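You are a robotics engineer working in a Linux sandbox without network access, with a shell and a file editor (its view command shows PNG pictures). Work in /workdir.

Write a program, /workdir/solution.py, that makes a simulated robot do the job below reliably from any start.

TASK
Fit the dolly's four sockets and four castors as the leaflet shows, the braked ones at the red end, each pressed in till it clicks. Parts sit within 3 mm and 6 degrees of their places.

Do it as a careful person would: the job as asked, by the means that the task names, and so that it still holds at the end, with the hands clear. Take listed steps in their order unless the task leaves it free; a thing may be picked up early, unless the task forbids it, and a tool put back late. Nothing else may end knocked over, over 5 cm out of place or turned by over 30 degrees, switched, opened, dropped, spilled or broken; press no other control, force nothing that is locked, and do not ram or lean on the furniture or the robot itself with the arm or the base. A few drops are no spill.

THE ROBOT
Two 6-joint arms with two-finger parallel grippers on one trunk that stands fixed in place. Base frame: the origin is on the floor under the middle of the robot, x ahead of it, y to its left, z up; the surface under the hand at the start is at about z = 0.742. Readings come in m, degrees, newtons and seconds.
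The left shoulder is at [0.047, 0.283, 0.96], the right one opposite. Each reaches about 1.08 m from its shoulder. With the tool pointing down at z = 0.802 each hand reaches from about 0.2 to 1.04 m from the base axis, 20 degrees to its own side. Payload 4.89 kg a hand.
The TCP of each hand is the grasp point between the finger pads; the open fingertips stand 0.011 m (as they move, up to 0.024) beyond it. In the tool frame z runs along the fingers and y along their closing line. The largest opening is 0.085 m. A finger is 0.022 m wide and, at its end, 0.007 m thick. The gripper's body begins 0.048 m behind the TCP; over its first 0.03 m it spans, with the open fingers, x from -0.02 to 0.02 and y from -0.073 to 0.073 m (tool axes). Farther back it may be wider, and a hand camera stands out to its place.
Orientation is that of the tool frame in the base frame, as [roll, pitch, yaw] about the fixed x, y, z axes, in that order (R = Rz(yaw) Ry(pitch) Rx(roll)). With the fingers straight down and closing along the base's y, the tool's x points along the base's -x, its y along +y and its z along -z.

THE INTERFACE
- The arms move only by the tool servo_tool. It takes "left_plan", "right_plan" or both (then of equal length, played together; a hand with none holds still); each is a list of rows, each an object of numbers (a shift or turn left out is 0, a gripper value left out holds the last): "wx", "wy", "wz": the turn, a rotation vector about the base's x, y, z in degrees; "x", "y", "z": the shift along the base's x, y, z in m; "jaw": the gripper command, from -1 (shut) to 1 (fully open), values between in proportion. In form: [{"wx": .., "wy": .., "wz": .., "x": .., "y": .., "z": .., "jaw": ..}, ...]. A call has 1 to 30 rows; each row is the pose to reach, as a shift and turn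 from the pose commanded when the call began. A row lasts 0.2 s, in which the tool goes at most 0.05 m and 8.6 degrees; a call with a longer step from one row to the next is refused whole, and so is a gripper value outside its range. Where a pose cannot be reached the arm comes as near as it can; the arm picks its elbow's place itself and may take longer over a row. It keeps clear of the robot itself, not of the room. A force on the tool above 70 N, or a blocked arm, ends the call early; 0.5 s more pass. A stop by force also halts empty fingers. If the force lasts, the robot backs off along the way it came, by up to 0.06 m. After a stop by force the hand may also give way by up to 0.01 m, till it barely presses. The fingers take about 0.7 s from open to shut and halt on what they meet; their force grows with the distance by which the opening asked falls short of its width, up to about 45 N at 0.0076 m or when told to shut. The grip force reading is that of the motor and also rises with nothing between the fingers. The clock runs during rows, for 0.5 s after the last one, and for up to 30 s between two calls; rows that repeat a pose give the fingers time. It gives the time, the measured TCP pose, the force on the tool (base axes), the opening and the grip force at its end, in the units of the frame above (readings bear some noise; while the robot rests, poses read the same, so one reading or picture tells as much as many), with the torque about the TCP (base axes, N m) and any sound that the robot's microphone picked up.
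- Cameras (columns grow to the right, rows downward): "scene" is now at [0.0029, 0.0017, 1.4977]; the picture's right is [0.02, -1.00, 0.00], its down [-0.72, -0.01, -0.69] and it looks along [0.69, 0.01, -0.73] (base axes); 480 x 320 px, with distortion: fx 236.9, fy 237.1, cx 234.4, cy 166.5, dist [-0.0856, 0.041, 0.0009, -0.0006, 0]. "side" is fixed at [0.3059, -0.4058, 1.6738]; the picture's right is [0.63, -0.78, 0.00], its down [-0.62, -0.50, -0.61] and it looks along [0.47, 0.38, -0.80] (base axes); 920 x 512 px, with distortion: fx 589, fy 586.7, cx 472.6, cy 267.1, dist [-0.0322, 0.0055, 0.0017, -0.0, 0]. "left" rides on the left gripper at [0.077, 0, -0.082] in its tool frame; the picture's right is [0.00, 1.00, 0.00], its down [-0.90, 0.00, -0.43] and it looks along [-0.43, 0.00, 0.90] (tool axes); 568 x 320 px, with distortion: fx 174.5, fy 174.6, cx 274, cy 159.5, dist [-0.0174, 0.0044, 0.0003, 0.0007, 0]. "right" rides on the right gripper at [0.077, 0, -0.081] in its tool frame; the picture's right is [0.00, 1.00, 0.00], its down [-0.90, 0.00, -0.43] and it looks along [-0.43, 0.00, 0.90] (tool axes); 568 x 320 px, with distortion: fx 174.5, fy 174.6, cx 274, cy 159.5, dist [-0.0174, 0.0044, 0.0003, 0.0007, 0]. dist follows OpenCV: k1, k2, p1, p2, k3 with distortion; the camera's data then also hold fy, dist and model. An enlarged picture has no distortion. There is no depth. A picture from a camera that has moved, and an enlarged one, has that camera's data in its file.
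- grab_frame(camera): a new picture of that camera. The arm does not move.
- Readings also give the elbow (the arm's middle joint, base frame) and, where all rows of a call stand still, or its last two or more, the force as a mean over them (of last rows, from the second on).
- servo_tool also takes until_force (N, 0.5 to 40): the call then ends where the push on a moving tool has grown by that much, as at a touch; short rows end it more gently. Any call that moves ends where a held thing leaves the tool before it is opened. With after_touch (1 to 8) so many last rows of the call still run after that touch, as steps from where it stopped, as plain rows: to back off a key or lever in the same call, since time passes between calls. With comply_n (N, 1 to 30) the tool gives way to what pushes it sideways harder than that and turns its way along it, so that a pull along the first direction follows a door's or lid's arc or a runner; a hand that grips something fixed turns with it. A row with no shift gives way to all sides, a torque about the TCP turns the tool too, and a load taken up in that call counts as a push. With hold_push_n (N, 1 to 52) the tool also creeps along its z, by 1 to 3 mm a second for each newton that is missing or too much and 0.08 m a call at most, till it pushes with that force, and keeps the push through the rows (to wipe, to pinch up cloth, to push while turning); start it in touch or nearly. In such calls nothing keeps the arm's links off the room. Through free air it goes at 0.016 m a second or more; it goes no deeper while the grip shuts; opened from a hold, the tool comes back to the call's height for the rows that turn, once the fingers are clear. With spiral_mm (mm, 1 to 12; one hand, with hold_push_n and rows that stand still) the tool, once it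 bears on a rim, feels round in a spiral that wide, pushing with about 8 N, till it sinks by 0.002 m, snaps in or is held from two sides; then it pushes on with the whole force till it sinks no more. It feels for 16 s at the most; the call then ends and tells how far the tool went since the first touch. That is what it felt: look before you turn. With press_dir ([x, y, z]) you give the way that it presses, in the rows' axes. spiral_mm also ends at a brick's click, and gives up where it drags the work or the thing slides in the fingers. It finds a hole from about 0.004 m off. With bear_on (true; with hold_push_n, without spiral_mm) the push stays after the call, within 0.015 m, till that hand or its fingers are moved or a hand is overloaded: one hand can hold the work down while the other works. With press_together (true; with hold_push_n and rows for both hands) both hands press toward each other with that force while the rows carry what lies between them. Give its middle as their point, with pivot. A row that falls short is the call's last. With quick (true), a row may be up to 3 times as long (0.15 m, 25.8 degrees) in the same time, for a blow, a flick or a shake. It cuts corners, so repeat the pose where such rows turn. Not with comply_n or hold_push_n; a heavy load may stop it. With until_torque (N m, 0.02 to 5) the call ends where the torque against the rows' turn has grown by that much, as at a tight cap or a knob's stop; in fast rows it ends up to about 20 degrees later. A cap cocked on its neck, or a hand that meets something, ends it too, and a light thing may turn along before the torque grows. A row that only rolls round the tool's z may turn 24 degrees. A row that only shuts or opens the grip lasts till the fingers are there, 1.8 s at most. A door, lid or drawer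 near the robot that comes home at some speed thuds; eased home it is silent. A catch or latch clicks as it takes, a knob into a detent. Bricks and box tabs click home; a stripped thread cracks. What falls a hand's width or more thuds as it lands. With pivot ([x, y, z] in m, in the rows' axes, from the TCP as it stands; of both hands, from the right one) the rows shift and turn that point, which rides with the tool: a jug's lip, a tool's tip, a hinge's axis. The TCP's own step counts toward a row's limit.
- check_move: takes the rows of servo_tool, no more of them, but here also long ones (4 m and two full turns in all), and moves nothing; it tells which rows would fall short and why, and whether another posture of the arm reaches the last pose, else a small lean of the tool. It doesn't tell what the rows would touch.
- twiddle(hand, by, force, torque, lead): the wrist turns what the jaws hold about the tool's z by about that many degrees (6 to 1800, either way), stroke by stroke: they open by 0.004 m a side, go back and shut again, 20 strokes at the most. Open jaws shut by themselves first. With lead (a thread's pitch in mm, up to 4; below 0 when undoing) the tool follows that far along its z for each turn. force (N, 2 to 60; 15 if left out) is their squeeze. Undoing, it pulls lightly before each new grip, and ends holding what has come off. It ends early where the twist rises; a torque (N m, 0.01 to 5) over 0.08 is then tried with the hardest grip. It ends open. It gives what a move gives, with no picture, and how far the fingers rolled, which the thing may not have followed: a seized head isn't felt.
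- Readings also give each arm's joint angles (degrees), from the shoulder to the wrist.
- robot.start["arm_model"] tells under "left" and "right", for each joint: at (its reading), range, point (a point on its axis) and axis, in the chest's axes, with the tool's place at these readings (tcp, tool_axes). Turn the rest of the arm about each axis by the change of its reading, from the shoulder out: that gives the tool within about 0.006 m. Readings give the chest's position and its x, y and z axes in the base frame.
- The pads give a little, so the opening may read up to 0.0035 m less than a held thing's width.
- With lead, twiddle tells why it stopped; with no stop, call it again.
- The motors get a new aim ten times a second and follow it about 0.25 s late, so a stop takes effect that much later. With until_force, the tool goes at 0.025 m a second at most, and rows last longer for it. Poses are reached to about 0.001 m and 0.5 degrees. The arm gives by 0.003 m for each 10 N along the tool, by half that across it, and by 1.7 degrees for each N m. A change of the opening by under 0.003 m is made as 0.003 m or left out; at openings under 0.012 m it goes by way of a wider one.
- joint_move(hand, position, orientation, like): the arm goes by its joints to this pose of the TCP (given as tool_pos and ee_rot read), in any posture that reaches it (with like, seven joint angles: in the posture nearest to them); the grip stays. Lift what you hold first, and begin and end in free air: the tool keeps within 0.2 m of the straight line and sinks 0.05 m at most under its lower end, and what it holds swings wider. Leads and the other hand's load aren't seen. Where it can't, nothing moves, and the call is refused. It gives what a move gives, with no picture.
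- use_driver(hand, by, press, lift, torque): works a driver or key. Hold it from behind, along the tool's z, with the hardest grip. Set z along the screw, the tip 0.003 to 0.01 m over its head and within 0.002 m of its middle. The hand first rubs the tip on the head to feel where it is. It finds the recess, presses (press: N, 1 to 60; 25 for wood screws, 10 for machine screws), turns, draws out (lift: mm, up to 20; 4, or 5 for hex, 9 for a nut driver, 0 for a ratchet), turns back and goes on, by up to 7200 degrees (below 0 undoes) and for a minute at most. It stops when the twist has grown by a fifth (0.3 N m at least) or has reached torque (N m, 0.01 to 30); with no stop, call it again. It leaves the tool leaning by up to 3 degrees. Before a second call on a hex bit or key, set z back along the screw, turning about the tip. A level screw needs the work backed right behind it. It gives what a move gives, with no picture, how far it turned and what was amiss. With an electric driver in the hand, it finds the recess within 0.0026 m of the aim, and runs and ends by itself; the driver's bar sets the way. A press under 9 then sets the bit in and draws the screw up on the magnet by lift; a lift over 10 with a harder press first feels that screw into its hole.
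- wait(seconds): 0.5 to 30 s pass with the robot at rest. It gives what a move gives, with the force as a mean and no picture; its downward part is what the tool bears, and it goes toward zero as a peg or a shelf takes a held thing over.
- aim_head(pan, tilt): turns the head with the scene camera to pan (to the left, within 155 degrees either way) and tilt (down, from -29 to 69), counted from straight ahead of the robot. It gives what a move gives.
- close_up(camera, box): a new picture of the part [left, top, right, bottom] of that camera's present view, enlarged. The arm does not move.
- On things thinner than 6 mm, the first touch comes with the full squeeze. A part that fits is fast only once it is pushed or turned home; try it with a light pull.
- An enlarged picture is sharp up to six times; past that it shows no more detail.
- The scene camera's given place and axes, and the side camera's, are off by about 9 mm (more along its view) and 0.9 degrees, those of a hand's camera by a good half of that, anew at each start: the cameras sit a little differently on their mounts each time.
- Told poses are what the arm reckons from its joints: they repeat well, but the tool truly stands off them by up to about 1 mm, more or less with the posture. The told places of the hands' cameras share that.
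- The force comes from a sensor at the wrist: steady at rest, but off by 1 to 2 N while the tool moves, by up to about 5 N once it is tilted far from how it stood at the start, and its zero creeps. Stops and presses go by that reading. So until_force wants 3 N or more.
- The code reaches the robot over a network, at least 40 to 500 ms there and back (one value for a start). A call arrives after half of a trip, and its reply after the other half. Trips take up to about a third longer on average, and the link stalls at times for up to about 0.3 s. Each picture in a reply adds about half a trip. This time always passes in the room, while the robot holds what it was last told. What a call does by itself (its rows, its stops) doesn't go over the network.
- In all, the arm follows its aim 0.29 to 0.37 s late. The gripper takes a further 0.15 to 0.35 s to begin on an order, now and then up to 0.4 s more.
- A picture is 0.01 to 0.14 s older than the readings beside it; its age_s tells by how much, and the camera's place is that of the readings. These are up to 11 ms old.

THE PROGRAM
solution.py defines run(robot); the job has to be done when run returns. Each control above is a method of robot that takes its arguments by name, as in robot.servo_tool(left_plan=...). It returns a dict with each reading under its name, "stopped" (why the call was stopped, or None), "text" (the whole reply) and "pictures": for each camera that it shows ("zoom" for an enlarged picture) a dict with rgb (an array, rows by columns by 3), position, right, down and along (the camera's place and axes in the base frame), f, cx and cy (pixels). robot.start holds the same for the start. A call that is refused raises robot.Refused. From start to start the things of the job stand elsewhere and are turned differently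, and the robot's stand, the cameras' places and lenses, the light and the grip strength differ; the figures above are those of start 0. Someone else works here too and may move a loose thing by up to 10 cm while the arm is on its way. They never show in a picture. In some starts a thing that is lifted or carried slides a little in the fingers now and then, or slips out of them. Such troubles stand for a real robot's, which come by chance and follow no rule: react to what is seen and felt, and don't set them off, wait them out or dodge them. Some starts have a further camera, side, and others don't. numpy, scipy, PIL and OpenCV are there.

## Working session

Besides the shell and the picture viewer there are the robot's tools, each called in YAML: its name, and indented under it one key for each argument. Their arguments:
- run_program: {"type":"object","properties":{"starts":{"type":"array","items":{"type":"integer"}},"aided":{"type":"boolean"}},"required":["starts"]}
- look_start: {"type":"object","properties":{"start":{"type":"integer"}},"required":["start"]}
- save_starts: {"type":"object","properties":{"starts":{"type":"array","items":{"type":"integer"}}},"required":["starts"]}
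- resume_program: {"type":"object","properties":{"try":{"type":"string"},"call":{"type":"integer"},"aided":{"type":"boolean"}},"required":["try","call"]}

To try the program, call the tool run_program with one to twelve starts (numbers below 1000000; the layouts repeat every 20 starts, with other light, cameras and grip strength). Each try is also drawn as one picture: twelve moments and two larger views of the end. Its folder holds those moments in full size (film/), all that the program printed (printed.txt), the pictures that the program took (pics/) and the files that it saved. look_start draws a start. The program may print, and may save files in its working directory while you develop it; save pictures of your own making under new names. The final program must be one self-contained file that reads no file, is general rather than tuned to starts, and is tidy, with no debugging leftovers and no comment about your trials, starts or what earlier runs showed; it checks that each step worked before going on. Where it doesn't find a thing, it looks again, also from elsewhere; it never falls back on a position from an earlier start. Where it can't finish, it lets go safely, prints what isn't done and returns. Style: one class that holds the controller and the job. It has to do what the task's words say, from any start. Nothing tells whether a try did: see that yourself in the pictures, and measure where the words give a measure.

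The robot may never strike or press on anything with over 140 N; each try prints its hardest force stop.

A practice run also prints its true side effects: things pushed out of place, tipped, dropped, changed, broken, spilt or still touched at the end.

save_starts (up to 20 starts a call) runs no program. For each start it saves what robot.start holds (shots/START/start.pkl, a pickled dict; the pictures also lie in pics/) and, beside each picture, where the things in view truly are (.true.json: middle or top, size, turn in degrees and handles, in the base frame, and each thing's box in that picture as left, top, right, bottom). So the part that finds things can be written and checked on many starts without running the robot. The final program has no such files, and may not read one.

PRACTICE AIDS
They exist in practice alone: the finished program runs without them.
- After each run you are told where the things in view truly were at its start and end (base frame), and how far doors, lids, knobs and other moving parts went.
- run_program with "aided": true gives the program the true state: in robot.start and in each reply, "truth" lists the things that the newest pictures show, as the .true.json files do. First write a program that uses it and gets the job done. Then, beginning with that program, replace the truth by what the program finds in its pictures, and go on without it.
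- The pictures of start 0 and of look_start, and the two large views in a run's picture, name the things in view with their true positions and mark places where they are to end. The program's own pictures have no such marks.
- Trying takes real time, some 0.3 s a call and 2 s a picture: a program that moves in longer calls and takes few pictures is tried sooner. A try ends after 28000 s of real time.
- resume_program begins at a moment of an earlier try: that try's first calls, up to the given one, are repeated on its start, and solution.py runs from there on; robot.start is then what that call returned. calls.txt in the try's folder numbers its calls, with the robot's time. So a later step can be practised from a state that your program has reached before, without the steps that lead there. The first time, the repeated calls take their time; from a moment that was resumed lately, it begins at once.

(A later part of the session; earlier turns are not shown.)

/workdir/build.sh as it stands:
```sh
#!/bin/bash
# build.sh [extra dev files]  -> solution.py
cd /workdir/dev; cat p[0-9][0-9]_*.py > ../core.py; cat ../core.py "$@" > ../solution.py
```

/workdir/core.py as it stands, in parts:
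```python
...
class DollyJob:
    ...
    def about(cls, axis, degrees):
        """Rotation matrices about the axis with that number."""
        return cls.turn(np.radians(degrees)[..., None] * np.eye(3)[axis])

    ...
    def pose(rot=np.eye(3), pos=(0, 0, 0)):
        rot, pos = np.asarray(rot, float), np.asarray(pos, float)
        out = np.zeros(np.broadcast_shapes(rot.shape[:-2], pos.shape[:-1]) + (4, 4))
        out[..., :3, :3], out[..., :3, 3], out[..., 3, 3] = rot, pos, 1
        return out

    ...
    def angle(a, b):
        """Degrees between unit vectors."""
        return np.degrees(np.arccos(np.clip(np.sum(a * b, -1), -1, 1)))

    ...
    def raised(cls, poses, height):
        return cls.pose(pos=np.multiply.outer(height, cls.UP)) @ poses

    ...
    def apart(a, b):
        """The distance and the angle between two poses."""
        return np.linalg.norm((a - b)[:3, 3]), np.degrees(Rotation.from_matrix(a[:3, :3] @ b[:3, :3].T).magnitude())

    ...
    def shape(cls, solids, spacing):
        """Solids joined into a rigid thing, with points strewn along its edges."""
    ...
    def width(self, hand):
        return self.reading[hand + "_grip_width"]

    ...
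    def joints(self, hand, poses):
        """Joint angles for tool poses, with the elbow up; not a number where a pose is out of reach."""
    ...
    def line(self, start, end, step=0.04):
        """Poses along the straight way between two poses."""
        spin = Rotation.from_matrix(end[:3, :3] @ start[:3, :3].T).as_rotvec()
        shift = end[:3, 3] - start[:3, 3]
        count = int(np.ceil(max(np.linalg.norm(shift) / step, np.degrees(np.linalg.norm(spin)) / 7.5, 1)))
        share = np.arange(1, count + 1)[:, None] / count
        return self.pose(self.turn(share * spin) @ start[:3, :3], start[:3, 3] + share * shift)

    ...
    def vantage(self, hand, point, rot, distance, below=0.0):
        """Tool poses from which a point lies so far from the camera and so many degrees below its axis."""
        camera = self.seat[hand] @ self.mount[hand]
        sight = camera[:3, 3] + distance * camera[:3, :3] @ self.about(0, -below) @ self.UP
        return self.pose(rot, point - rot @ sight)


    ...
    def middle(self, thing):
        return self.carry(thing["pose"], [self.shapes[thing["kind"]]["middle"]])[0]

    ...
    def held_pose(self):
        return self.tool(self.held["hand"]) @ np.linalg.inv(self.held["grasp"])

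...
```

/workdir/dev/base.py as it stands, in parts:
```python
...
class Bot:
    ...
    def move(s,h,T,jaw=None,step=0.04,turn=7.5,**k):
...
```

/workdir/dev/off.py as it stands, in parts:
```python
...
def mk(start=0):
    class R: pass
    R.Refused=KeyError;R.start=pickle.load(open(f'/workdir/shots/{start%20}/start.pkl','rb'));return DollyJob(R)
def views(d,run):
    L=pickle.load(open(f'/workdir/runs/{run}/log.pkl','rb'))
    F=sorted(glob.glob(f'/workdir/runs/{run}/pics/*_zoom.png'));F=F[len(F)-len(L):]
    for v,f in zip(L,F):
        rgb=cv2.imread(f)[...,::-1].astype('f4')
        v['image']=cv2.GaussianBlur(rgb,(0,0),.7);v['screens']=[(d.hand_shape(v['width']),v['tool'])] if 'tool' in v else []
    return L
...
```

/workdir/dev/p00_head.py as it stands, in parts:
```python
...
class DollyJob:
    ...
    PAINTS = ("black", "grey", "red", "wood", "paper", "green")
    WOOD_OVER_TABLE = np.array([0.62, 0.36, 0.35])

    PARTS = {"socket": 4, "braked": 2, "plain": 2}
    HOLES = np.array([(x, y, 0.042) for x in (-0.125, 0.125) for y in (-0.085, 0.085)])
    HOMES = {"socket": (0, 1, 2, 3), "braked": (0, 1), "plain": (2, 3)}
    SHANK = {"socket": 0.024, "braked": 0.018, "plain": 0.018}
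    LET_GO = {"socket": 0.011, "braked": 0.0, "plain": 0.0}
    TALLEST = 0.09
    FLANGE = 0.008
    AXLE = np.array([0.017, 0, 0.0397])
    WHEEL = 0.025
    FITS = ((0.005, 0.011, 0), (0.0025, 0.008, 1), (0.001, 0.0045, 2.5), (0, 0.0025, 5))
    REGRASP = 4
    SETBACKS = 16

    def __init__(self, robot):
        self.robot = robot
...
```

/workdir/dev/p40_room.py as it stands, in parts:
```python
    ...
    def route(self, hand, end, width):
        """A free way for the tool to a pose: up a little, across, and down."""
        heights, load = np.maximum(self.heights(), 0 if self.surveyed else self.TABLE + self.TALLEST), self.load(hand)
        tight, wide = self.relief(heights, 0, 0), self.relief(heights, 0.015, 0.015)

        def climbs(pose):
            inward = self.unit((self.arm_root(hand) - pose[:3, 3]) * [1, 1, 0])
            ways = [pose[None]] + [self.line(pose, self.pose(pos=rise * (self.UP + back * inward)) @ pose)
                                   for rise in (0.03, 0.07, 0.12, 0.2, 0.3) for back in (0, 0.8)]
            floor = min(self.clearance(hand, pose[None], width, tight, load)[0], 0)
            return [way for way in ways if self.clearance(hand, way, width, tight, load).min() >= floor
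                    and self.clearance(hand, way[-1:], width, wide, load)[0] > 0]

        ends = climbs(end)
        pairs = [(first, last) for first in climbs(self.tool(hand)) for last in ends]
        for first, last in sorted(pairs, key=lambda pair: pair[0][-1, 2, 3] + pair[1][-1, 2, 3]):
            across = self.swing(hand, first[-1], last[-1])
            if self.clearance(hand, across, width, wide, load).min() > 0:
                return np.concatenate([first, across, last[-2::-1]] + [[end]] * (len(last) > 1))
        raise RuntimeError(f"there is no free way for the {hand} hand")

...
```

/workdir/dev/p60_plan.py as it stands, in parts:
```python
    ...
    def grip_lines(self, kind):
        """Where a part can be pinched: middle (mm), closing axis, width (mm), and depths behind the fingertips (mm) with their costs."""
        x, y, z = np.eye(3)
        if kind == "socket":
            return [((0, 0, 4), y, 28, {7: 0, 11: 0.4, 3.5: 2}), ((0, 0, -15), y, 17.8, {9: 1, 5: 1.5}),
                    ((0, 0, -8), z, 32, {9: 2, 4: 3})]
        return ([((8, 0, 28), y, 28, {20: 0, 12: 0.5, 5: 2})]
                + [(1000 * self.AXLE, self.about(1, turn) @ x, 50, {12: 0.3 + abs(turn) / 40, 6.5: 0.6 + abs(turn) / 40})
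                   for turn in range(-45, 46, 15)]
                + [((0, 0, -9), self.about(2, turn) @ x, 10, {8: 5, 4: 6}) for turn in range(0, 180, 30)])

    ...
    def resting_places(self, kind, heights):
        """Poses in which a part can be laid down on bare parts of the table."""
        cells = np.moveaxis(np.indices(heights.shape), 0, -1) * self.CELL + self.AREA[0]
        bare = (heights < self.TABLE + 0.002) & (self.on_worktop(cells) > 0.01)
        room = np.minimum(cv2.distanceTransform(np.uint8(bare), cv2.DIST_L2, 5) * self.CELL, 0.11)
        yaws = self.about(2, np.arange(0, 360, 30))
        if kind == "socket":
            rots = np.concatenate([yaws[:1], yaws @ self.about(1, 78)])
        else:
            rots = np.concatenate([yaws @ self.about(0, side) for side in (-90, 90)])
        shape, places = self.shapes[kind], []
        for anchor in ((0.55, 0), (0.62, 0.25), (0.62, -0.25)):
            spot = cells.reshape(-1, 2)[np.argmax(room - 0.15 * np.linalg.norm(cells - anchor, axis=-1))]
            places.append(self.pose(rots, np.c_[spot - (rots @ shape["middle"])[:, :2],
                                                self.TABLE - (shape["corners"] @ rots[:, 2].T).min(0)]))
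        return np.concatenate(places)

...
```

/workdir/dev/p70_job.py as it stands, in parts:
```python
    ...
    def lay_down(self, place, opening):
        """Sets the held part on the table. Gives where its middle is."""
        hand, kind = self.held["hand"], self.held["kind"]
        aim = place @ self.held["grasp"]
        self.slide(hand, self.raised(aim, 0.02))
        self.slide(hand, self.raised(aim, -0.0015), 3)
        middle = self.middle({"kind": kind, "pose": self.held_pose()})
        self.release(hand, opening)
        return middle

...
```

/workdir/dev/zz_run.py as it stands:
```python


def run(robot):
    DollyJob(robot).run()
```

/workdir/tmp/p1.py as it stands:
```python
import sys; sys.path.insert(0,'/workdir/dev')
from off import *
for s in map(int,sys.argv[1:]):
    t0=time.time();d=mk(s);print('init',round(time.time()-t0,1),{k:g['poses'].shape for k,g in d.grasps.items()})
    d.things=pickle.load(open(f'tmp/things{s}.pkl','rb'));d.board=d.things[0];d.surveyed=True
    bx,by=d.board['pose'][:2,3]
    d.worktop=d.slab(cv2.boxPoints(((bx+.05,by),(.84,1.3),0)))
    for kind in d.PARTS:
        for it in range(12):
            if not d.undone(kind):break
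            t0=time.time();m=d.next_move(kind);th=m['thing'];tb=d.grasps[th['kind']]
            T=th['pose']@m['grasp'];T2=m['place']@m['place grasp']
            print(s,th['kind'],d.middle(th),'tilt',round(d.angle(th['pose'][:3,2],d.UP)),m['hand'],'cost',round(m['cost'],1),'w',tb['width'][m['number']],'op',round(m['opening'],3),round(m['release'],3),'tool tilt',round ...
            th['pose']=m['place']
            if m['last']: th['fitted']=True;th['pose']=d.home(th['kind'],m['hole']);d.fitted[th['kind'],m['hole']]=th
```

View /workdir/tmp/a.png

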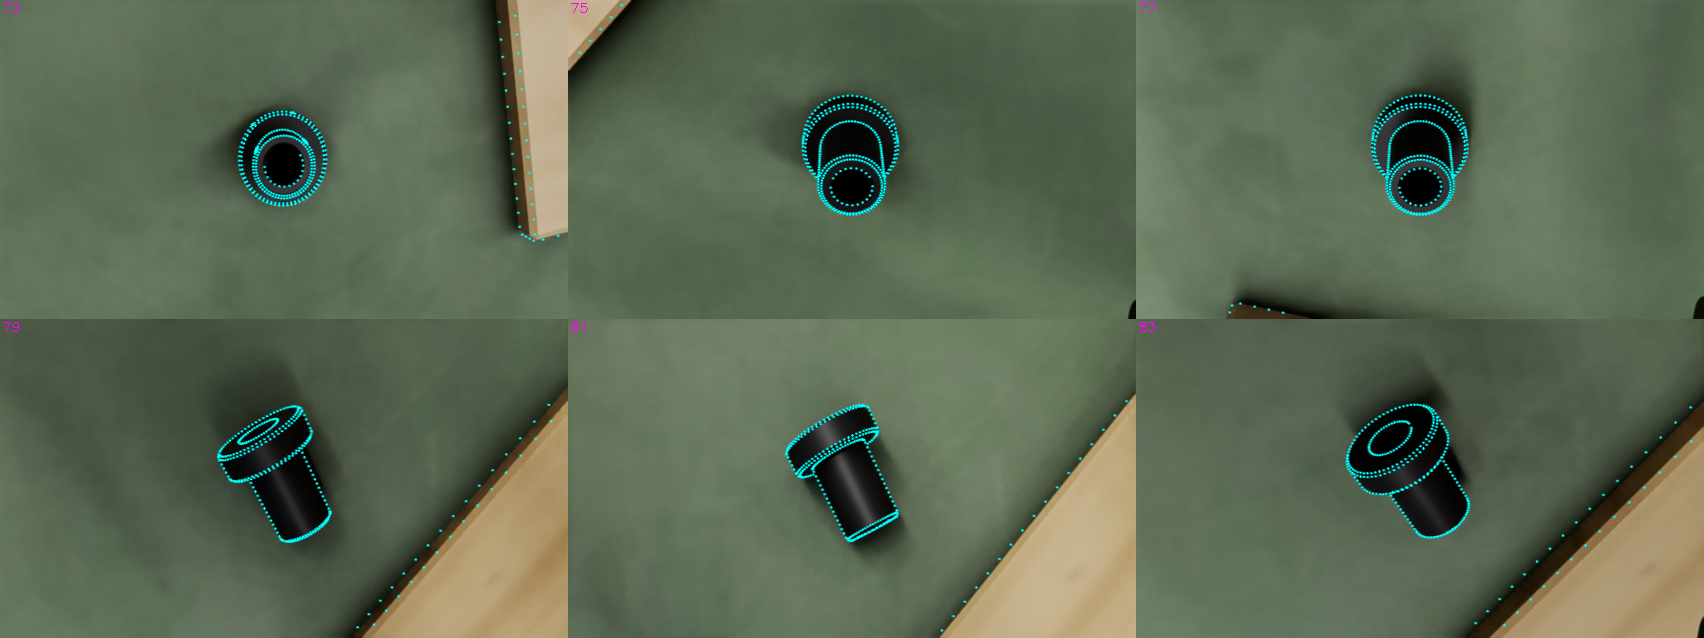

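```bash
cd /workdir; python3 - <<'E'
import re
def sub(f,a,b):
    s=open('dev/'+f).read(); assert s.count(a)==1,(f,a,s.count(a)); open('dev/'+f,'w').write(s.replace(a,b))
sub('p60_plan.py','''                + [((0, 0, -9), self.about(2, turn) @ x, 10, {8: 5, 4: 6}) for turn in range(0, 180, 30)])''',
'''                + [((0, 0, -3.5), self.about(2, turn) @ x, 32, {12: 3}) for turn in range(0, 180, 45)]
                + [((0, 0, -12.5), self.about(2, turn) @ x, 10, {10: 4, 5: 5}) for turn in range(0, 180, 45)])''')
sub('p60_plan.py','''self.TABLE - (shape["corners"] @ rots[:, 2].T).min(0)]))''','''self.TABLE + self.GAP - (shape["corners"] @ rots[:, 2].T).min(0)]))''')
sub('p00_head.py','''    TALLEST = 0.09
''','''    GAP = 0.004
    TALLEST = 0.09
''')
sub('p70_job.py','self.raised(aim, -0.0015), 3)','self.raised(aim, -0.0015 - self.GAP), 3)')
E
cat > dev/sub.py <<'E'
def sub(f,a,b):
    p='/workdir/dev/'+f; s=open(p).read(); assert s.count(a)==1,(f,a,s.count(a)); open(p,'w').write(s.replace(a,b))
E
./build.sh zz_run.py; python3 tmp/p1.py 104 116 119 2>&1 | cut -c1-170
```

```text
init 0.3 {'socket': (106, 24, 4, 4), 'braked': (500, 1, 4, 4), 'plain': (602, 1, 4, 4)}
104 socket [0.9238 0.2571 0.7724] tilt 0 left cost 0.0 w 0.028 op 0.05 0.05 tool tilt 0 0 hole 2 True False 1.3
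104 socket [0.8747 0.1866 0.7734] tilt 0 left cost 0.0 w 0.028 op 0.05 0.05 tool tilt 0 0 hole 3 True False 0.8
104 socket [0.6828 0.1966 0.7582] tilt 0 left cost 0.3 w 0.028 op 0.05 0.05 tool tilt 15 15 hole 0 True False 0.5
104 socket [0.6918 0.3135 0.7579] tilt 0 right cost 0.3 w 0.028 op 0.05 0.05 tool tilt 15 15 hole 1 True False 0.2
104 braked [ 0.7582 -0.4542  0.7576] tilt 90 right cost 9.3 w 0.05 op 0.072 0.072 tool tilt 45 45 hole 0 False False 3.8
104 braked [0.9434 0.0937 0.8159] tilt 0 left cost 0.8 w 0.028 op 0.05 0.05 tool tilt 15 15 hole 0 True True 0.4
104 braked [ 0.7252 -0.2237  0.7574] tilt 90 left cost 20.8 w 0.05 op 0.055 0.072 tool tilt 4 0 hole None False False 1.8
104 braked [0.572 0.    0.762] tilt 90 right cost 9.5 w 0.05 op 0.072 0.072 tool tilt 45 45 hole 1 False False 1.9
104 braked [ 0.9487 -0.0851  0.8159] tilt 0 right cost 1.4 w 0.028 op 0.05 0.05 tool tilt 15 15 hole 1 True True 0.2
104 plain [ 0.5873 -0.2537  0.7582] tilt 92 right cost 7.6 w 0.05 op 0.072 0.072 tool tilt 48 45 hole 2 False False 4.4
104 plain [0.6962 0.062  0.8159] tilt 0 left cost -1.0 w 0.028 op 0.05 0.05 tool tilt 0 0 hole 2 True True 0.5
104 plain [ 0.9041 -0.1606  0.7587] tilt 87 right cost 21.2 w 0.01 op 0.015 0.032 tool tilt 13 0 hole None False False 1.9
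104 plain [0.572 0.    0.762] tilt 90 left cost 7.1 w 0.05 op 0.072 0.072 tool tilt 45 45 hole 3 False False 1.9
104 plain [ 0.7057 -0.101   0.8159] tilt 0 left cost -1.0 w 0.028 op 0.05 0.05 tool tilt 0 0 hole 3 True True 0.2
init 0.2 {'socket': (106, 24, 4, 4), 'braked': (500, 1, 4, 4), 'plain': (602, 1, 4, 4)}
116 socket [0.6944 0.2837 0.7579] tilt 0 left cost 0.0 w 0.028 op 0.05 0.05 tool tilt 0 0 hole 0 True False 1.3
116 socket [0.8693 0.2115 0.7729] tilt 0 left cost 0.0 w 0.028 op 0.05 0.05 tool tilt 0 0 hole 1 True False 0.8
116 socket [0.771  0.1204 0.7535] tilt 78 left cost 1.8 w 0.028 op 0.05 0.05 tool tilt 33 45 hole 3 True False 0.5
116 socket [0.8414 0.4015 0.7574] tilt 180 left cost 11.2 w 0.0178 op 0.04 0.04 tool tilt 45 57 hole None False False 1.4
116 socket [0.554  0.102  0.7579] tilt 78 left cost 1.8 w 0.028 op 0.05 0.05 tool tilt 33 45 hole 2 True False 0.2
116 braked [ 0.8412 -0.3435  0.7909] tilt 3 right cost 0.5 w 0.028 op 0.05 0.05 tool tilt 3 0 hole 0 True True 0.4
116 braked [ 0.9082 -0.5123  0.7575] tilt 91 right cost 15.1 w 0.032 op 0.054 0.054 tool tilt 4 0 hole None False False 1.8
116 braked [0.554 0.102 0.762] tilt 90 left cost 7.1 w 0.05 op 0.072 0.072 tool tilt 45 45 hole 1 False False 1.8
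116 braked [ 0.6765 -0.0197  0.8159] tilt 0 left cost -1.0 w 0.028 op 0.05 0.05 tool tilt 0 0 hole 1 True True 0.2
116 plain [ 0.9442 -0.3659  0.7909] tilt 17 right cost 5.8 w 0.05 op 0.072 0.072 tool tilt 24 15 hole 3 False False 3.7
116 plain [0.8914 0.0557 0.8159] tilt 0 left cost -0.7 w 0.028 op 0.05 0.05 tool tilt 15 15 hole 3 True True 0.4
116 plain [ 0.6241 -0.3265  0.758 ] tilt 92 left cost 7.8 w 0.05 op 0.072 0.072 tool tilt 47 45 hole 2 False False 1.7
116 plain [ 0.962  -0.0821  0.8159] tilt 0 right cost -0.7 w 0.028 op 0.05 0.05 tool tilt 15 15 hole 2 True True 0.2
init 0.2 {'socket': (106, 24, 4, 4), 'braked': (500, 1, 4, 4), 'plain': (602, 1, 4, 4)}
119 socket [0.9051 0.4512 0.7718] tilt 0 left cost 0.0 w 0.028 op 0.05 0.05 tool tilt 0 0 hole 0 True False 1.4
119 socket [0.7209 0.4915 0.7571] tilt 0 left cost 0.0 w 0.028 op 0.05 0.05 tool tilt 0 0 hole 1 True False 0.9
119 socket [0.6841 0.3137 0.757 ] tilt 0 left cost 0.0 w 0.028 op 0.05 0.05 tool tilt 0 0 hole 2 True False 0.6
119 socket [0.8459 0.3721 0.7718] tilt 0 left cost 0.0 w 0.028 op 0.05 0.05 tool tilt 0 0 hole 3 True False 0.3
119 braked [ 0.8345 -0.3767  0.7566] tilt 91 right cost 7.9 w 0.05 op 0.072 0.072 tool tilt 31 60 hole 0 False False 5.1
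119 braked [0.602  0.0772 0.8159] tilt 0 left cost -1.0 w 0.028 op 0.05 0.05 tool tilt 0 0 hole 0 True True 0.5
119 braked [ 0.7424 -0.1319  0.7669] tilt 106 left cost 13.1 w 0.05 op 0.072 0.072 tool tilt 21 15 hole None False False 1.9
119 braked [ 0.524 -0.076  0.762] tilt 90 left cost 7.1 w 0.05 op 0.072 0.072 tool tilt 45 45 hole 1 False False 1.9
119 braked [0.6767 0.2048 0.8159] tilt 0 left cost -1.0 w 0.028 op 0.05 0.05 tool tilt 0 0 hole 1 True True 0.2
119 plain [ 0.6242 -0.2909  0.7572] tilt 92 right cost 7.7 w 0.05 op 0.072 0.072 tool tilt 47 45 hole 2 False False 3.9
119 plain [ 0.841  -0.0213  0.8159] tilt 0 right cost -1.0 w 0.028 op 0.05 0.05 tool tilt 0 0 hole 2 True True 0.5
119 plain [ 1.0177 -0.2106  0.7571] tilt 92 right cost 13.7 w 0.05 op 0.072 0.072 tool tilt 28 30 hole None False False 1.9
119 plain [ 0.524 -0.076  0.762] tilt 90 left cost 7.1 w 0.05 op 0.072 0.072 tool tilt 45 45 hole 3 False False 1.8
119 plain [0.9072 0.1256 0.8159] tilt 0 left cost -1.0 w 0.028 op 0.05 0.05 tool tilt 0 0 hole 3 True True 0.2
```

```bash
cd /workdir; cat > dev/dbg.py <<'E'


import pickle, time, traceback, sys, copy
np.set_printoptions(precision=4, suppress=True, linewidth=170)
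KIND = {'dolly board': 'board', 'castor holder': 'rack', 'socket holder': 'pegs', 'dolly leaflet': 'leaflet', 'castor socket': 'socket', 'braked castor': 'braked', 'plain castor': 'plain'}
STATE = ('mount', 'calibrated', 'things', 'surveyed', 'worktop', 'board', 'fitted', 'held', 'clicked')
class Dbg(DollyJob):
    n = 0
    def __init__(self, robot):
        self.log = []; self.truth = robot.start.get('truth'); self.marks = {}; self.peak = 0
        if not all(h in robot.start.get('pictures', {}) for h in ('left', 'right', 'scene')):
            st = dict(robot.grab_frame(camera='scene')); pics = dict(st['pictures'])
            for h in ('left', 'right'): pics.update(robot.grab_frame(camera=h)['pictures'])
            st.update(robot.wait(seconds=0.5)); st['pictures'] = pics; self.n = 4
            class Shim:
                start = st
                def __getattr__(s, k): return getattr(robot, k)
            super().__init__(Shim())
        else: super().__init__(robot)
    def say(self, *a): print('%4d %4.0f' % (self.n, self.reading['t']), *a)
    def call(self, control, **k):
        try: r = super().call(control, **k)
        except self.robot.Refused as e:
            self.say('REFUSED', control, e); raise
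        self.n += 1
        if r.get('truth'): self.truth = r['truth']
        extra = [l for l in r['text'].split('\n') if not l.startswith(('stop', 't:', 'left_', 'right_', 'chest', 'head pan', 'left joints', 'right joints'))]
        if control in ('servo_tool', 'wait') and (extra or r.get('stopped')):
            h = 'left' if 'left_plan' in k else 'right'
            self.say('     ', sys._getframe(1).f_code.co_name, (r.get('stopped') or '')[:75], extra, np.array(r[h + '_tool_pos']), 'F', np.round(r[h + '_contact_force']).astype(int), 'w', r[h + '_grip_width'])
        return r
    def close_up(self, hand, point, radius):
        v = super().close_up(hand, point, radius); v['n'] = self.n
        f, names = sys._getframe(1), []
        while f and len(names) < 6: names.append(f.f_code.co_name); f = f.f_back
        self.log.append(dict({k: x for k, x in v.items() if k not in ('image', 'screens', 'odds')}, point=np.array(point), mount=self.mount[hand].copy(), truth=self.truth,
                             tool=self.tool(hand), width=self.width(hand), tag=names, things=copy.deepcopy(self.things), held=copy.deepcopy(self.held)))
        return v
    def save(self): pickle.dump(self.log, open('log.pkl', 'wb')); pickle.dump(self.marks, open('marks.pkl', 'wb'))
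    def st(self, h, tag=''):
        r = self.reading
        self.say('   ', tag, np.array(r[h + '_tool_pos']), 'F', np.round(r[h + '_contact_force']).astype(int), 'M', np.round(r[h + '_ft_torque'], 1), 'w', r[h + '_grip_width'])
    def desc(self, th):
        P = th['pose']; p = self.middle(th); s = '%s %s tilt %.0f yaw %.1f' % (th['kind'], p, self.angle(P[:3, 2], self.UP), np.degrees(np.arctan2(P[1, 0], P[0, 0])))
        c = [t for t in self.truth or [] if KIND.get(t['name']) == th['kind']]
        if c:
            t = min(c, key=lambda t: np.linalg.norm(np.array(t['centre']) - p))
            s += ' | err %s tilt %s yaw %s' % (np.round(1000 * (p - t['centre']), 1), t.get('tilt'), t.get('yaw'))
        return s
    def fit(self, *a, **k):
        r = super().fit(*a, **k); self.last = r[1]; return r
    def furnish(self, views):
        super().furnish(views)
        for th in self.things[:4]: self.say(' furn', self.desc(th))
    def calibrate(self, hand):
        super().calibrate(hand); self.say(' calib', hand, round(self.last, 2), self.mount[hand][:3, 3], self.desc(self.board))
    def examine(self, point, kinds, *a):
        th = super().examine(point, kinds, *a); self.say(' examine', point, th and self.desc(th)); return th
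    def confirm(self, hand, thing, *a):
        b = thing['pose']
        try: return super().confirm(hand, thing, *a)
        finally: self.say('  confirm', round(self.last, 2), np.round(1000 * (thing['pose'] - b)[:3, 3], 1), self.desc(thing))
    def take(self, move):
        super().take(move); self.st(move['hand'], 'took')
    def measure_hold(self, *a):
        b = self.held_pose(); e = super().measure_hold(*a); d, ang = self.apart(b, self.held_pose())
        self.say('  hold', round(e, 2), 'moved %.1f mm %.1f deg' % (1000 * d, ang), self.desc({'kind': self.held['kind'], 'pose': self.held_pose()})); return e
    def settle(self, thing, *a):
        b = thing['pose']; ok = super().settle(thing, *a)
        self.say('  settle', thing['kind'], round(self.last, 2), np.round(1000 * (thing['pose'] - b)[:3, 3], 1), round(self.apart(thing['pose'], b)[1], 2)); return ok
    def insert(self, *a):
        super().insert(*a); self.st(self.held['hand'], 'inserted')
    def press(self, hand):
        self.st(hand, 'press from'); super().press(hand); self.st(hand, 'pressed %s' % self.clicked)
    def next_move(self, kind):
        self.marks[self.n] = copy.deepcopy({k: getattr(self, k) for k in STATE if k != 'worktop'} | {'worktop': self.worktop['corners']})
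        m = super().next_move(kind); th = m['thing']; tb = self.grasps[th['kind']]
        T = th['pose'] @ m['grasp']; T2 = m['place'] @ m['place grasp']
        self.say('MOVE', th['kind'], self.middle(th), m['hand'], 'cost', round(m['cost'], 1), 'w', tb['width'][m['number']], 'op', round(m['opening'], 3), 'tilts', round(self.angle(-T[:3, 2], self.UP)), round(self.angle(-T2[:3, 2], self.UP)), 'hole', m['hole'], m['last'])
        return m
    def survey(self, *a):
        self.say('SURVEY', *a); super().survey(*a)
    def go(self):
        try: self.run()
        except Exception: traceback.print_exc(file=sys.stdout)
        finally: self.save(); self.say('END', sorted(self.fitted))
E
cat > dev/zd.py <<'E'
def run(robot):
    d = Dbg(robot); d.SETBACKS = 3; d.go()
E
./build.sh dbg.py zd.py; python3 -c "import solution"
```

```text
(no output)
```

run_program:
  starts: [0]
  aided: true

```text
start 0: the program ran to its end; ended at 142 s after 58 calls; force stops 0; side effects: none; picture: runs/015_start0/film.png
truly, at the start (base frame, m): dolly board middle [0.782, 0.033, 0.763], turned -96.0 degrees; castor socket middle [0.757, 0.428, 0.758], turned -34.0 degrees; castor socket middle [0.818, 0.44, 0.758], turned 110.0 degrees; castor socket middle [0.756, 0.25, 0.758], turned 127.0 degrees; castor socket middle [0.888, 0.279, 0.758], turned -102.0 degrees; braked castor middle [0.741, -0.232, 0.789], turned -88.0 degrees; braked castor middle [0.903, -0.429, 0.756], turned 72.0 degrees; plain castor middle [0.844, -0.221, 0.789], turned -88.0 degrees; plain castor middle [0.583, -0.219, 0.757], turned 15.0 degrees; socket holder middle [0.725, 0.329, 0.756], turned -86.0 degrees; castor holder middle [0.794, -0.254, 0.754], turned -88.0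 degrees
truly, at the end (base frame, m): dolly board middle [0.782, 0.033, 0.763], turned -96.0 degrees; castor socket middle [0.757, 0.428, 0.758], turned -34.0 degrees; castor socket middle [0.818, 0.44, 0.758], turned 110.0 degrees; castor socket middle [0.756, 0.25, 0.758], turned 127.0 degrees; castor socket middle [0.888, 0.279, 0.758], turned -102.0 degrees; braked castor middle [0.741, -0.232, 0.789], turned -88.0 degrees; braked castor middle [0.903, -0.429, 0.756], turned 72.0 degrees; plain castor middle [0.844, -0.221, 0.789], turned -88.0 degrees; plain castor middle [0.583, -0.219, 0.757], turned 15.0 degrees
   0    0 SURVEY 0
  14   29  furn board [0.7842 0.023  0.7638] tilt 0 yaw -95.7 | err [  2.2 -10.    0.8] tilt 0 yaw -96.0
  14   29  furn leaflet [ 1.1056 -0.0234  0.8745] tilt 0 yaw -4.8
  14   29  furn pegs [0.7264 0.3185 0.756 ] tilt 0 yaw -175.7
Looking again: the right hand did not arrive (None).
  19   45 SURVEY 1
  33   76  furn board [0.786  0.0372 0.7637] tilt 0 yaw -95.7 | err [4.  4.2 0.7] tilt 0 yaw -96.0
  33   76  furn leaflet [ 1.1088 -0.0227  0.8745] tilt 0 yaw -4.6
  33   76  furn rack [ 0.7968 -0.2486  0.754 ] tilt 0 yaw 92.1
  33   76  furn pegs [0.7288 0.3198 0.756 ] tilt 0 yaw 4.3
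Looking again: the right hand did not arrive (None).
  38   91 SURVEY 2
  52  122  furn board [0.7866 0.0235 0.7638] tilt 0 yaw -95.7 | err [ 4.6 -9.5  0.8] tilt 0 yaw -96.0
  52  122  furn leaflet [ 1.1109 -0.0238  0.8745] tilt 0 yaw -5.1
  52  122  furn rack [ 0.7952 -0.2473  0.754 ] tilt 0 yaw -87.9
  52  122  furn pegs [0.7324 0.3197 0.756 ] tilt 0 yaw -85.7
Looking again: the right hand did not arrive (None).
Not done: 4 socket part(s) not fitted.
Not done: 2 braked part(s) not fitted.
Not done: 2 plain part(s) not fitted.
  58  141 END []
```

```bash
cd /workdir; ls runs/015_start0; sed -n 12,22p runs/015_start0/calls.txt | cut -c1-600
```

```text
calls.txt
film
film.png
log.pkl
marks.pkl
pics
printed.txt
solution.py
12 26.2 s close_up
13 29.1 s servo_tool
14 29.4 s close_up
15 37.5 s servo_tool
16 37.8 s close_up
17 40.2 s servo_tool
18 40.5 s close_up
19 44.8 s servo_tool
20 49.3 s servo_tool
21 53.3 s servo_tool
22 53.5 s close_up
```

```bash
cd /workdir; python3 - <<'E'
import sys; sys.path.insert(0,'/workdir/dev')
from off import *
d=mk(0)
V=views(d,'015_start0')
for v in V[:9]: print(v['n'],v['camera'],v['tool'][:3,3],d.joints(v['camera'],v['tool']),v['point'])
block=V[7]['point']
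for yaw,tilt,distance,below in ((0, 0, 0.2, -25), (0, -30, 0.2, 0), (90, 0, 0.2, 15), (90, 25, 0.2, -10), (-90, -20, 0.22, -20), (-90, 20, 0.2, 10)):
    P=d.vantage('right',block,d.about(2,yaw)@d.about(1,tilt)@d.DOWN,distance,below)
    print(P[:3,3],d.joints('right',P))
print(d.robot.start['arm_model']['right'])
E
cat > dev/zd.py <<'E'
def run(robot):
    r = robot.wait(seconds=0.5); print(r['text'])
E
./build.sh dbg.py zd.py
```

```text
3 left [0.7202 0.4893 1.1078] [-17.6977  21.9266  68.6854  90.4562  90.1604  72.4019] [0.76  0.52  0.742]
5 left [0.7201 0.2483 1.1088] [ 3.2841 24.6605 64.6458 89.2006 89.9061 93.3842] [0.76  0.28  0.742]
7 left [0.7203 0.0087 1.1075] [ 22.0172  41.4642  38.0643  79.3982  89.945  112.1174] [0.76  0.04  0.742]
10 right [ 0.7192 -0.4889  1.1077] [-17.5824  21.564   69.3121  91.127   89.8693  72.517 ] [ 0.76  -0.52   0.742]
12 right [ 0.7195 -0.2492  1.108 ] [ 3.1357 24.5666 64.8767 89.2493 90.1111 93.2353] [ 0.76  -0.28   0.742]
14 right [ 0.7195 -0.0091  1.1072] [ 21.9296  41.3247  38.322   79.406   90.2052 112.0289] [ 0.76  -0.04   0.742]
16 right [ 0.7614 -0.0933  0.903 ] [ 14.9102  43.0652  65.6271 108.768   90.2903  14.6104] [ 0.6872 -0.0929  0.784 ]
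18 right [ 0.6293 -0.0937  0.8649] [ 22.0516  28.7381 112.6079 169.7238  79.2091  19.1157] [ 0.6872 -0.0929  0.784 ]
22 left [0.6201 0.4188 1.1081] [-13.6758   7.1794  87.4457  94.6484  89.9028  76.5242] [0.76  0.45  0.742]
[ 0.7619 -0.0935  0.9025] [ 14.9757  43.2079  65.4312 108.6391  90.      14.9757]
[ 0.6294 -0.0935  0.8649] [ 22.0764  28.7288 112.4513 169.3278  79.1685  19.3534]
[ 0.6878 -0.1463  0.8545] [ 12.2687  34.7643  88.0905 122.8549  90.     -77.7313]
[ 0.6878 -0.0251  0.875 ] [ 28.7441  48.8317  59.5347  95.7271  68.251  -58.8182]
[ 0.6866 -0.0979  0.9321] [ 22.5195  38.0685  69.9532 100.0859  71.5824 113.8081]
[ 0.6866 -0.0834  0.8739] [ 10.6177  33.9107  89.8951 127.6425 109.6434 101.2821]
{'at': [0.64, 6.07, 0.0, 99.17, 105.25, 89.96, 0.67], 'range': [[-170.0, 170.0], [-95.0, 112.0], [0.0, 0.0], [2.0, 164.0], [-66.0, 273.0], [-170.0, 170.0], [-175.0, 175.0]], 'point': [[0.06, -0.42, 0.0], [0.0585, -0.282, 0.0], [0.0585, -0.282, 0.0], [0.1048, -0.4125, 0.4226], [0.483, -0.4083, 0.3196], [0.4816, -0.2813, 0.3196], [0.5816, -0.2801, 0.2196]], 'axis': [[0.0, 0.0, 1.0], [-0.0112, 0.9999, 0.0], [0.0, 0.0, 0.0], [-0.0112, 0.9999, 0.0], [0.0112, -0.9999, 0.0], [-0.9999, -0.0112, -0.0001], [0.0001, 0.0008, -1.0]], 'slides': [False, False, False, False, False, False, False], 'tcp': [0.5816, -0.28, 0.0775], 'tool_axes': [[-1.0, 0.0006, -0.0001], [0.0006, 1.0, 0.0008], [0.0001, 0.0008, -1.0]]}
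```

resume_program:
  try: "runs/015_start0"
  call: 19

```text
start 0: the program ran to its end; ended at 46 s after 1 calls; force stops 0; side effects: none; picture: runs/016_start0/film.png
truly, at the start (base frame, m): dolly board middle [0.782, 0.033, 0.763], turned -96.0 degrees; castor socket middle [0.757, 0.428, 0.758], turned -34.0 degrees; castor socket middle [0.818, 0.44, 0.758], turned 110.0 degrees; castor socket middle [0.756, 0.25, 0.758], turned 127.0 degrees; castor socket middle [0.888, 0.279, 0.758], turned -102.0 degrees; braked castor middle [0.741, -0.232, 0.789], turned -88.0 degrees; braked castor middle [0.903, -0.429, 0.756], turned 72.0 degrees; plain castor middle [0.844, -0.221, 0.789], turned -88.0 degrees; plain castor middle [0.583, -0.219, 0.757], turned 15.0 degrees; socket holder middle [0.725, 0.329, 0.756], turned -86.0 degrees; castor holder middle [0.794, -0.254, 0.754], turned -88.0 degrees
truly, at the end (base frame, m): dolly board middle [0.782, 0.033, 0.763], turned -96.0 degrees; castor socket middle [0.757, 0.428, 0.758], turned -34.0 degrees; castor socket middle [0.818, 0.44, 0.758], turned 110.0 degrees; castor socket middle [0.756, 0.25, 0.758], turned 127.0 degrees; castor socket middle [0.888, 0.279, 0.758], turned -102.0 degrees; braked castor middle [0.741, -0.232, 0.789], turned -88.0 degrees; braked castor middle [0.903, -0.429, 0.756], turned 72.0 degrees; plain castor middle [0.844, -0.221, 0.789], turned -88.0 degrees; plain castor middle [0.583, -0.219, 0.757], turned 15.0 degrees; castor holder middle [0.794, -0.254, 0.754], turned -88.0 degrees; dolly leaflet middle [1.098, -0.029, 0.875], turned -95.0 degrees
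t: 46.3
left_tool_pos: [0.4302, 0.5702, 1.0808]
left_ee_rot: [-179.7, 0.1, 179.8]
left_contact_force: [0.1, -0.3, 0.0]
left_mean force: [0.22, -0.2, -0.06]
left_ft_torque: [0.03, 0.02, -0.01]
left_grip_width: 0.0851
left_grasp_force: 0.0
left_joint angles: [-41.8, -15.4, 0.0, 112.2, 96.7, 89.8, -42.1]
left_elbow: [-0.0188, 0.3399, 1.3702]
right_tool_pos: [0.6878, -0.1463, 0.8847]
right_ee_rot: [-179.9, -0.2, -90.2]
right_contact_force: [1.2, 0.4, 0.3]
right_mean force: [1.11, 0.51, 0.17]
right_ft_torque: [-0.07, 0.18, -0.02]
right_grip_width: 0.0851
right_grasp_force: 0.0
right_joint angles: [12.3, 32.7, 0.0, 86.5, 119.2, 90.2, -77.4]
right_elbow: [0.2829, -0.364, 1.3179]
chest position: [-0.0, 0.0, 0.96]
chest axes: [[1.0, 0.0, 0.0], [0.0, 1.0, 0.0], [0.0, 0.0, 1.0]]
head pan, tilt: [1.1, 46.5]
```

```bash
cd /workdir; python3 - <<'E'
import sys; sys.path.insert(0,'/workdir/dev')
from sub import sub
sub('p40_room.py','''[self.line(pose, self.pose(pos=rise * (self.UP + back * inward)) @ pose)
''','''[np.array([pose, *self.line(pose, self.pose(pos=rise * (self.UP + back * inward)) @ pose)])
''')
sub('p40_room.py','np.concatenate([first, across, last[-2::-1]] + [[end]] * (len(last) > 1))','np.concatenate([first[1:], across, last[-2::-1]])')
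E
cat > dev/zd.py <<'E'
def run(robot):
    d = Dbg(robot); d.SETBACKS = 3; d.go()
E
./build.sh dbg.py zd.py
```

```text
(no output)
```

run_program:
  starts: [0]
  aided: true

```text
start 0: the program ran to its end; ended at 723 s after 294 calls; force stops 2, the hardest at 70 N; side effects: none; picture: runs/017_start0/film.png
truly, at the start (base frame, m): dolly board middle [0.782, 0.033, 0.763], turned -96.0 degrees; castor socket middle [0.757, 0.428, 0.758], turned -34.0 degrees; castor socket middle [0.818, 0.44, 0.758], turned 110.0 degrees; castor socket middle [0.756, 0.25, 0.758], turned 127.0 degrees; castor socket middle [0.888, 0.279, 0.758], turned -102.0 degrees; braked castor middle [0.741, -0.232, 0.789], turned -88.0 degrees; braked castor middle [0.903, -0.429, 0.756], turned 72.0 degrees; plain castor middle [0.844, -0.221, 0.789], turned -88.0 degrees; plain castor middle [0.583, -0.219, 0.757], turned 15.0 degrees; socket holder middle [0.725, 0.329, 0.756], turned -86.0 degrees; castor holder middle [0.794, -0.254, 0.754], turned -88.0 degrees
truly, at the end (base frame, m): 
 -1  1] M [ 0.  -0.2 -0. ] w 0.0
 165  374       press  ['heard: snap'] [ 0.6853 -0.0827  0.8161] F [-6  4 25] w 0.0
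 166  375     pressed True [ 0.6854 -0.0827  0.8161] F [-1  0  1] M [ 0.1 -0.2 -0. ] w 0.0
 167  377 MOVE socket [0.7578 0.4286 0.7581] left cost 0.3 w 0.028 op 0.05 tilts 15 15 hole 3 True
 169  382   confirm 0.89 [ 0.1 -0.3 -0. ] socket [0.758  0.4283 0.7581] tilt 0 yaw 169.0 | err [1.  0.3 0.1] tilt 0 yaw -34.0
 172  389     took [0.7627 0.4276 0.7871] F [-1  0  1] M [-0.  -0.1 -0. ] w 0.0276
 174  396       follow stopped in row 19 (left hand): the held thing left the tool; the commanded  ['heard: thud'] [ 0.8536 -0.0892  0.8947] F [0 0 0] w 0.0
Looking again: the left hand did not arrive (stopped in row 19 (left hand): the held thing left the tool; the commanded pose is now the measured one).
Looking again: the part has slipped out of the fingers.
 175  397 SURVEY 2
 188  423  furn board [0.7834 0.0341 0.7638] tilt 0 yaw -95.8 | err [1.4 2.1 0.8] tilt 0 yaw -96.0
 188  423  furn leaflet [ 1.1067 -0.0273  0.8745] tilt 0 yaw -4.7
 188  423  furn rack [0.8133 0.0285 0.754 ] tilt 0 yaw 174.2
 188  423  furn pegs [0.7259 0.3286 0.756 ] tilt 0 yaw -85.7 | err [ 0.9 -0.4 -0. ] tilt 0 yaw -86.0
 196  451  examine [0.712 0.356 0.765] None
 202  465  examine [0.692 0.312 0.81 ] None
 208  481  examine [0.672 0.336 0.765] None
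 214  494  examine [0.652 0.344 0.819] None
 220  509  examine [0.672 0.372 0.756] None
 226  524  examine [0.396 0.588 0.819] None
 232  539  examine [0.652 0.312 0.81 ] None
 239  560  examine [ 0.596 -0.236  0.756] plain [ 0.5834 -0.2199  0.757 ] tilt 92 yaw 14.9 | err [ 0.4 -0.9 -0. ] tilt 92 yaw 15.0
 245  576  examine [ 0.848 -0.216  0.819] plain [ 0.8451 -0.2203  0.7899] tilt 1 yaw -88.0 | err [1.1 0.7 0.9] tilt 0 yaw -88.0
 251  592  examine [ 0.916 -0.42   0.756] braked [ 0.9044 -0.4295  0.7563] tilt 91 yaw 72.1 | err [ 1.4 -0.5  0.3] tilt 90 yaw 72.0
 258  614  examine [ 0.788 -0.18   0.756] None
 264  630  examine [ 0.732 -0.18   0.756] braked [ 0.7416 -0.2312  0.79  ] tilt 3 yaw -87.8 | err [0.6 0.8 1. ] tilt 3 yaw -88.0
 272  656  examine [0.396 0.388 0.801] None
 279  677  examine [ 0.72  -0.316  0.756] None
 287  704  examine [0.76  0.324 0.756] None
 293  719  examine [0.396 0.48  0.819] None
Looking again: a socket part was not found.
Not done: 1 socket part(s) not fitted.
Not done: 2 braked part(s) not fitted.
Not done: 2 plain part(s) not fitted.
 294  723 END [('socket', 0), ('socket', 1), ('socket', 2)]
```

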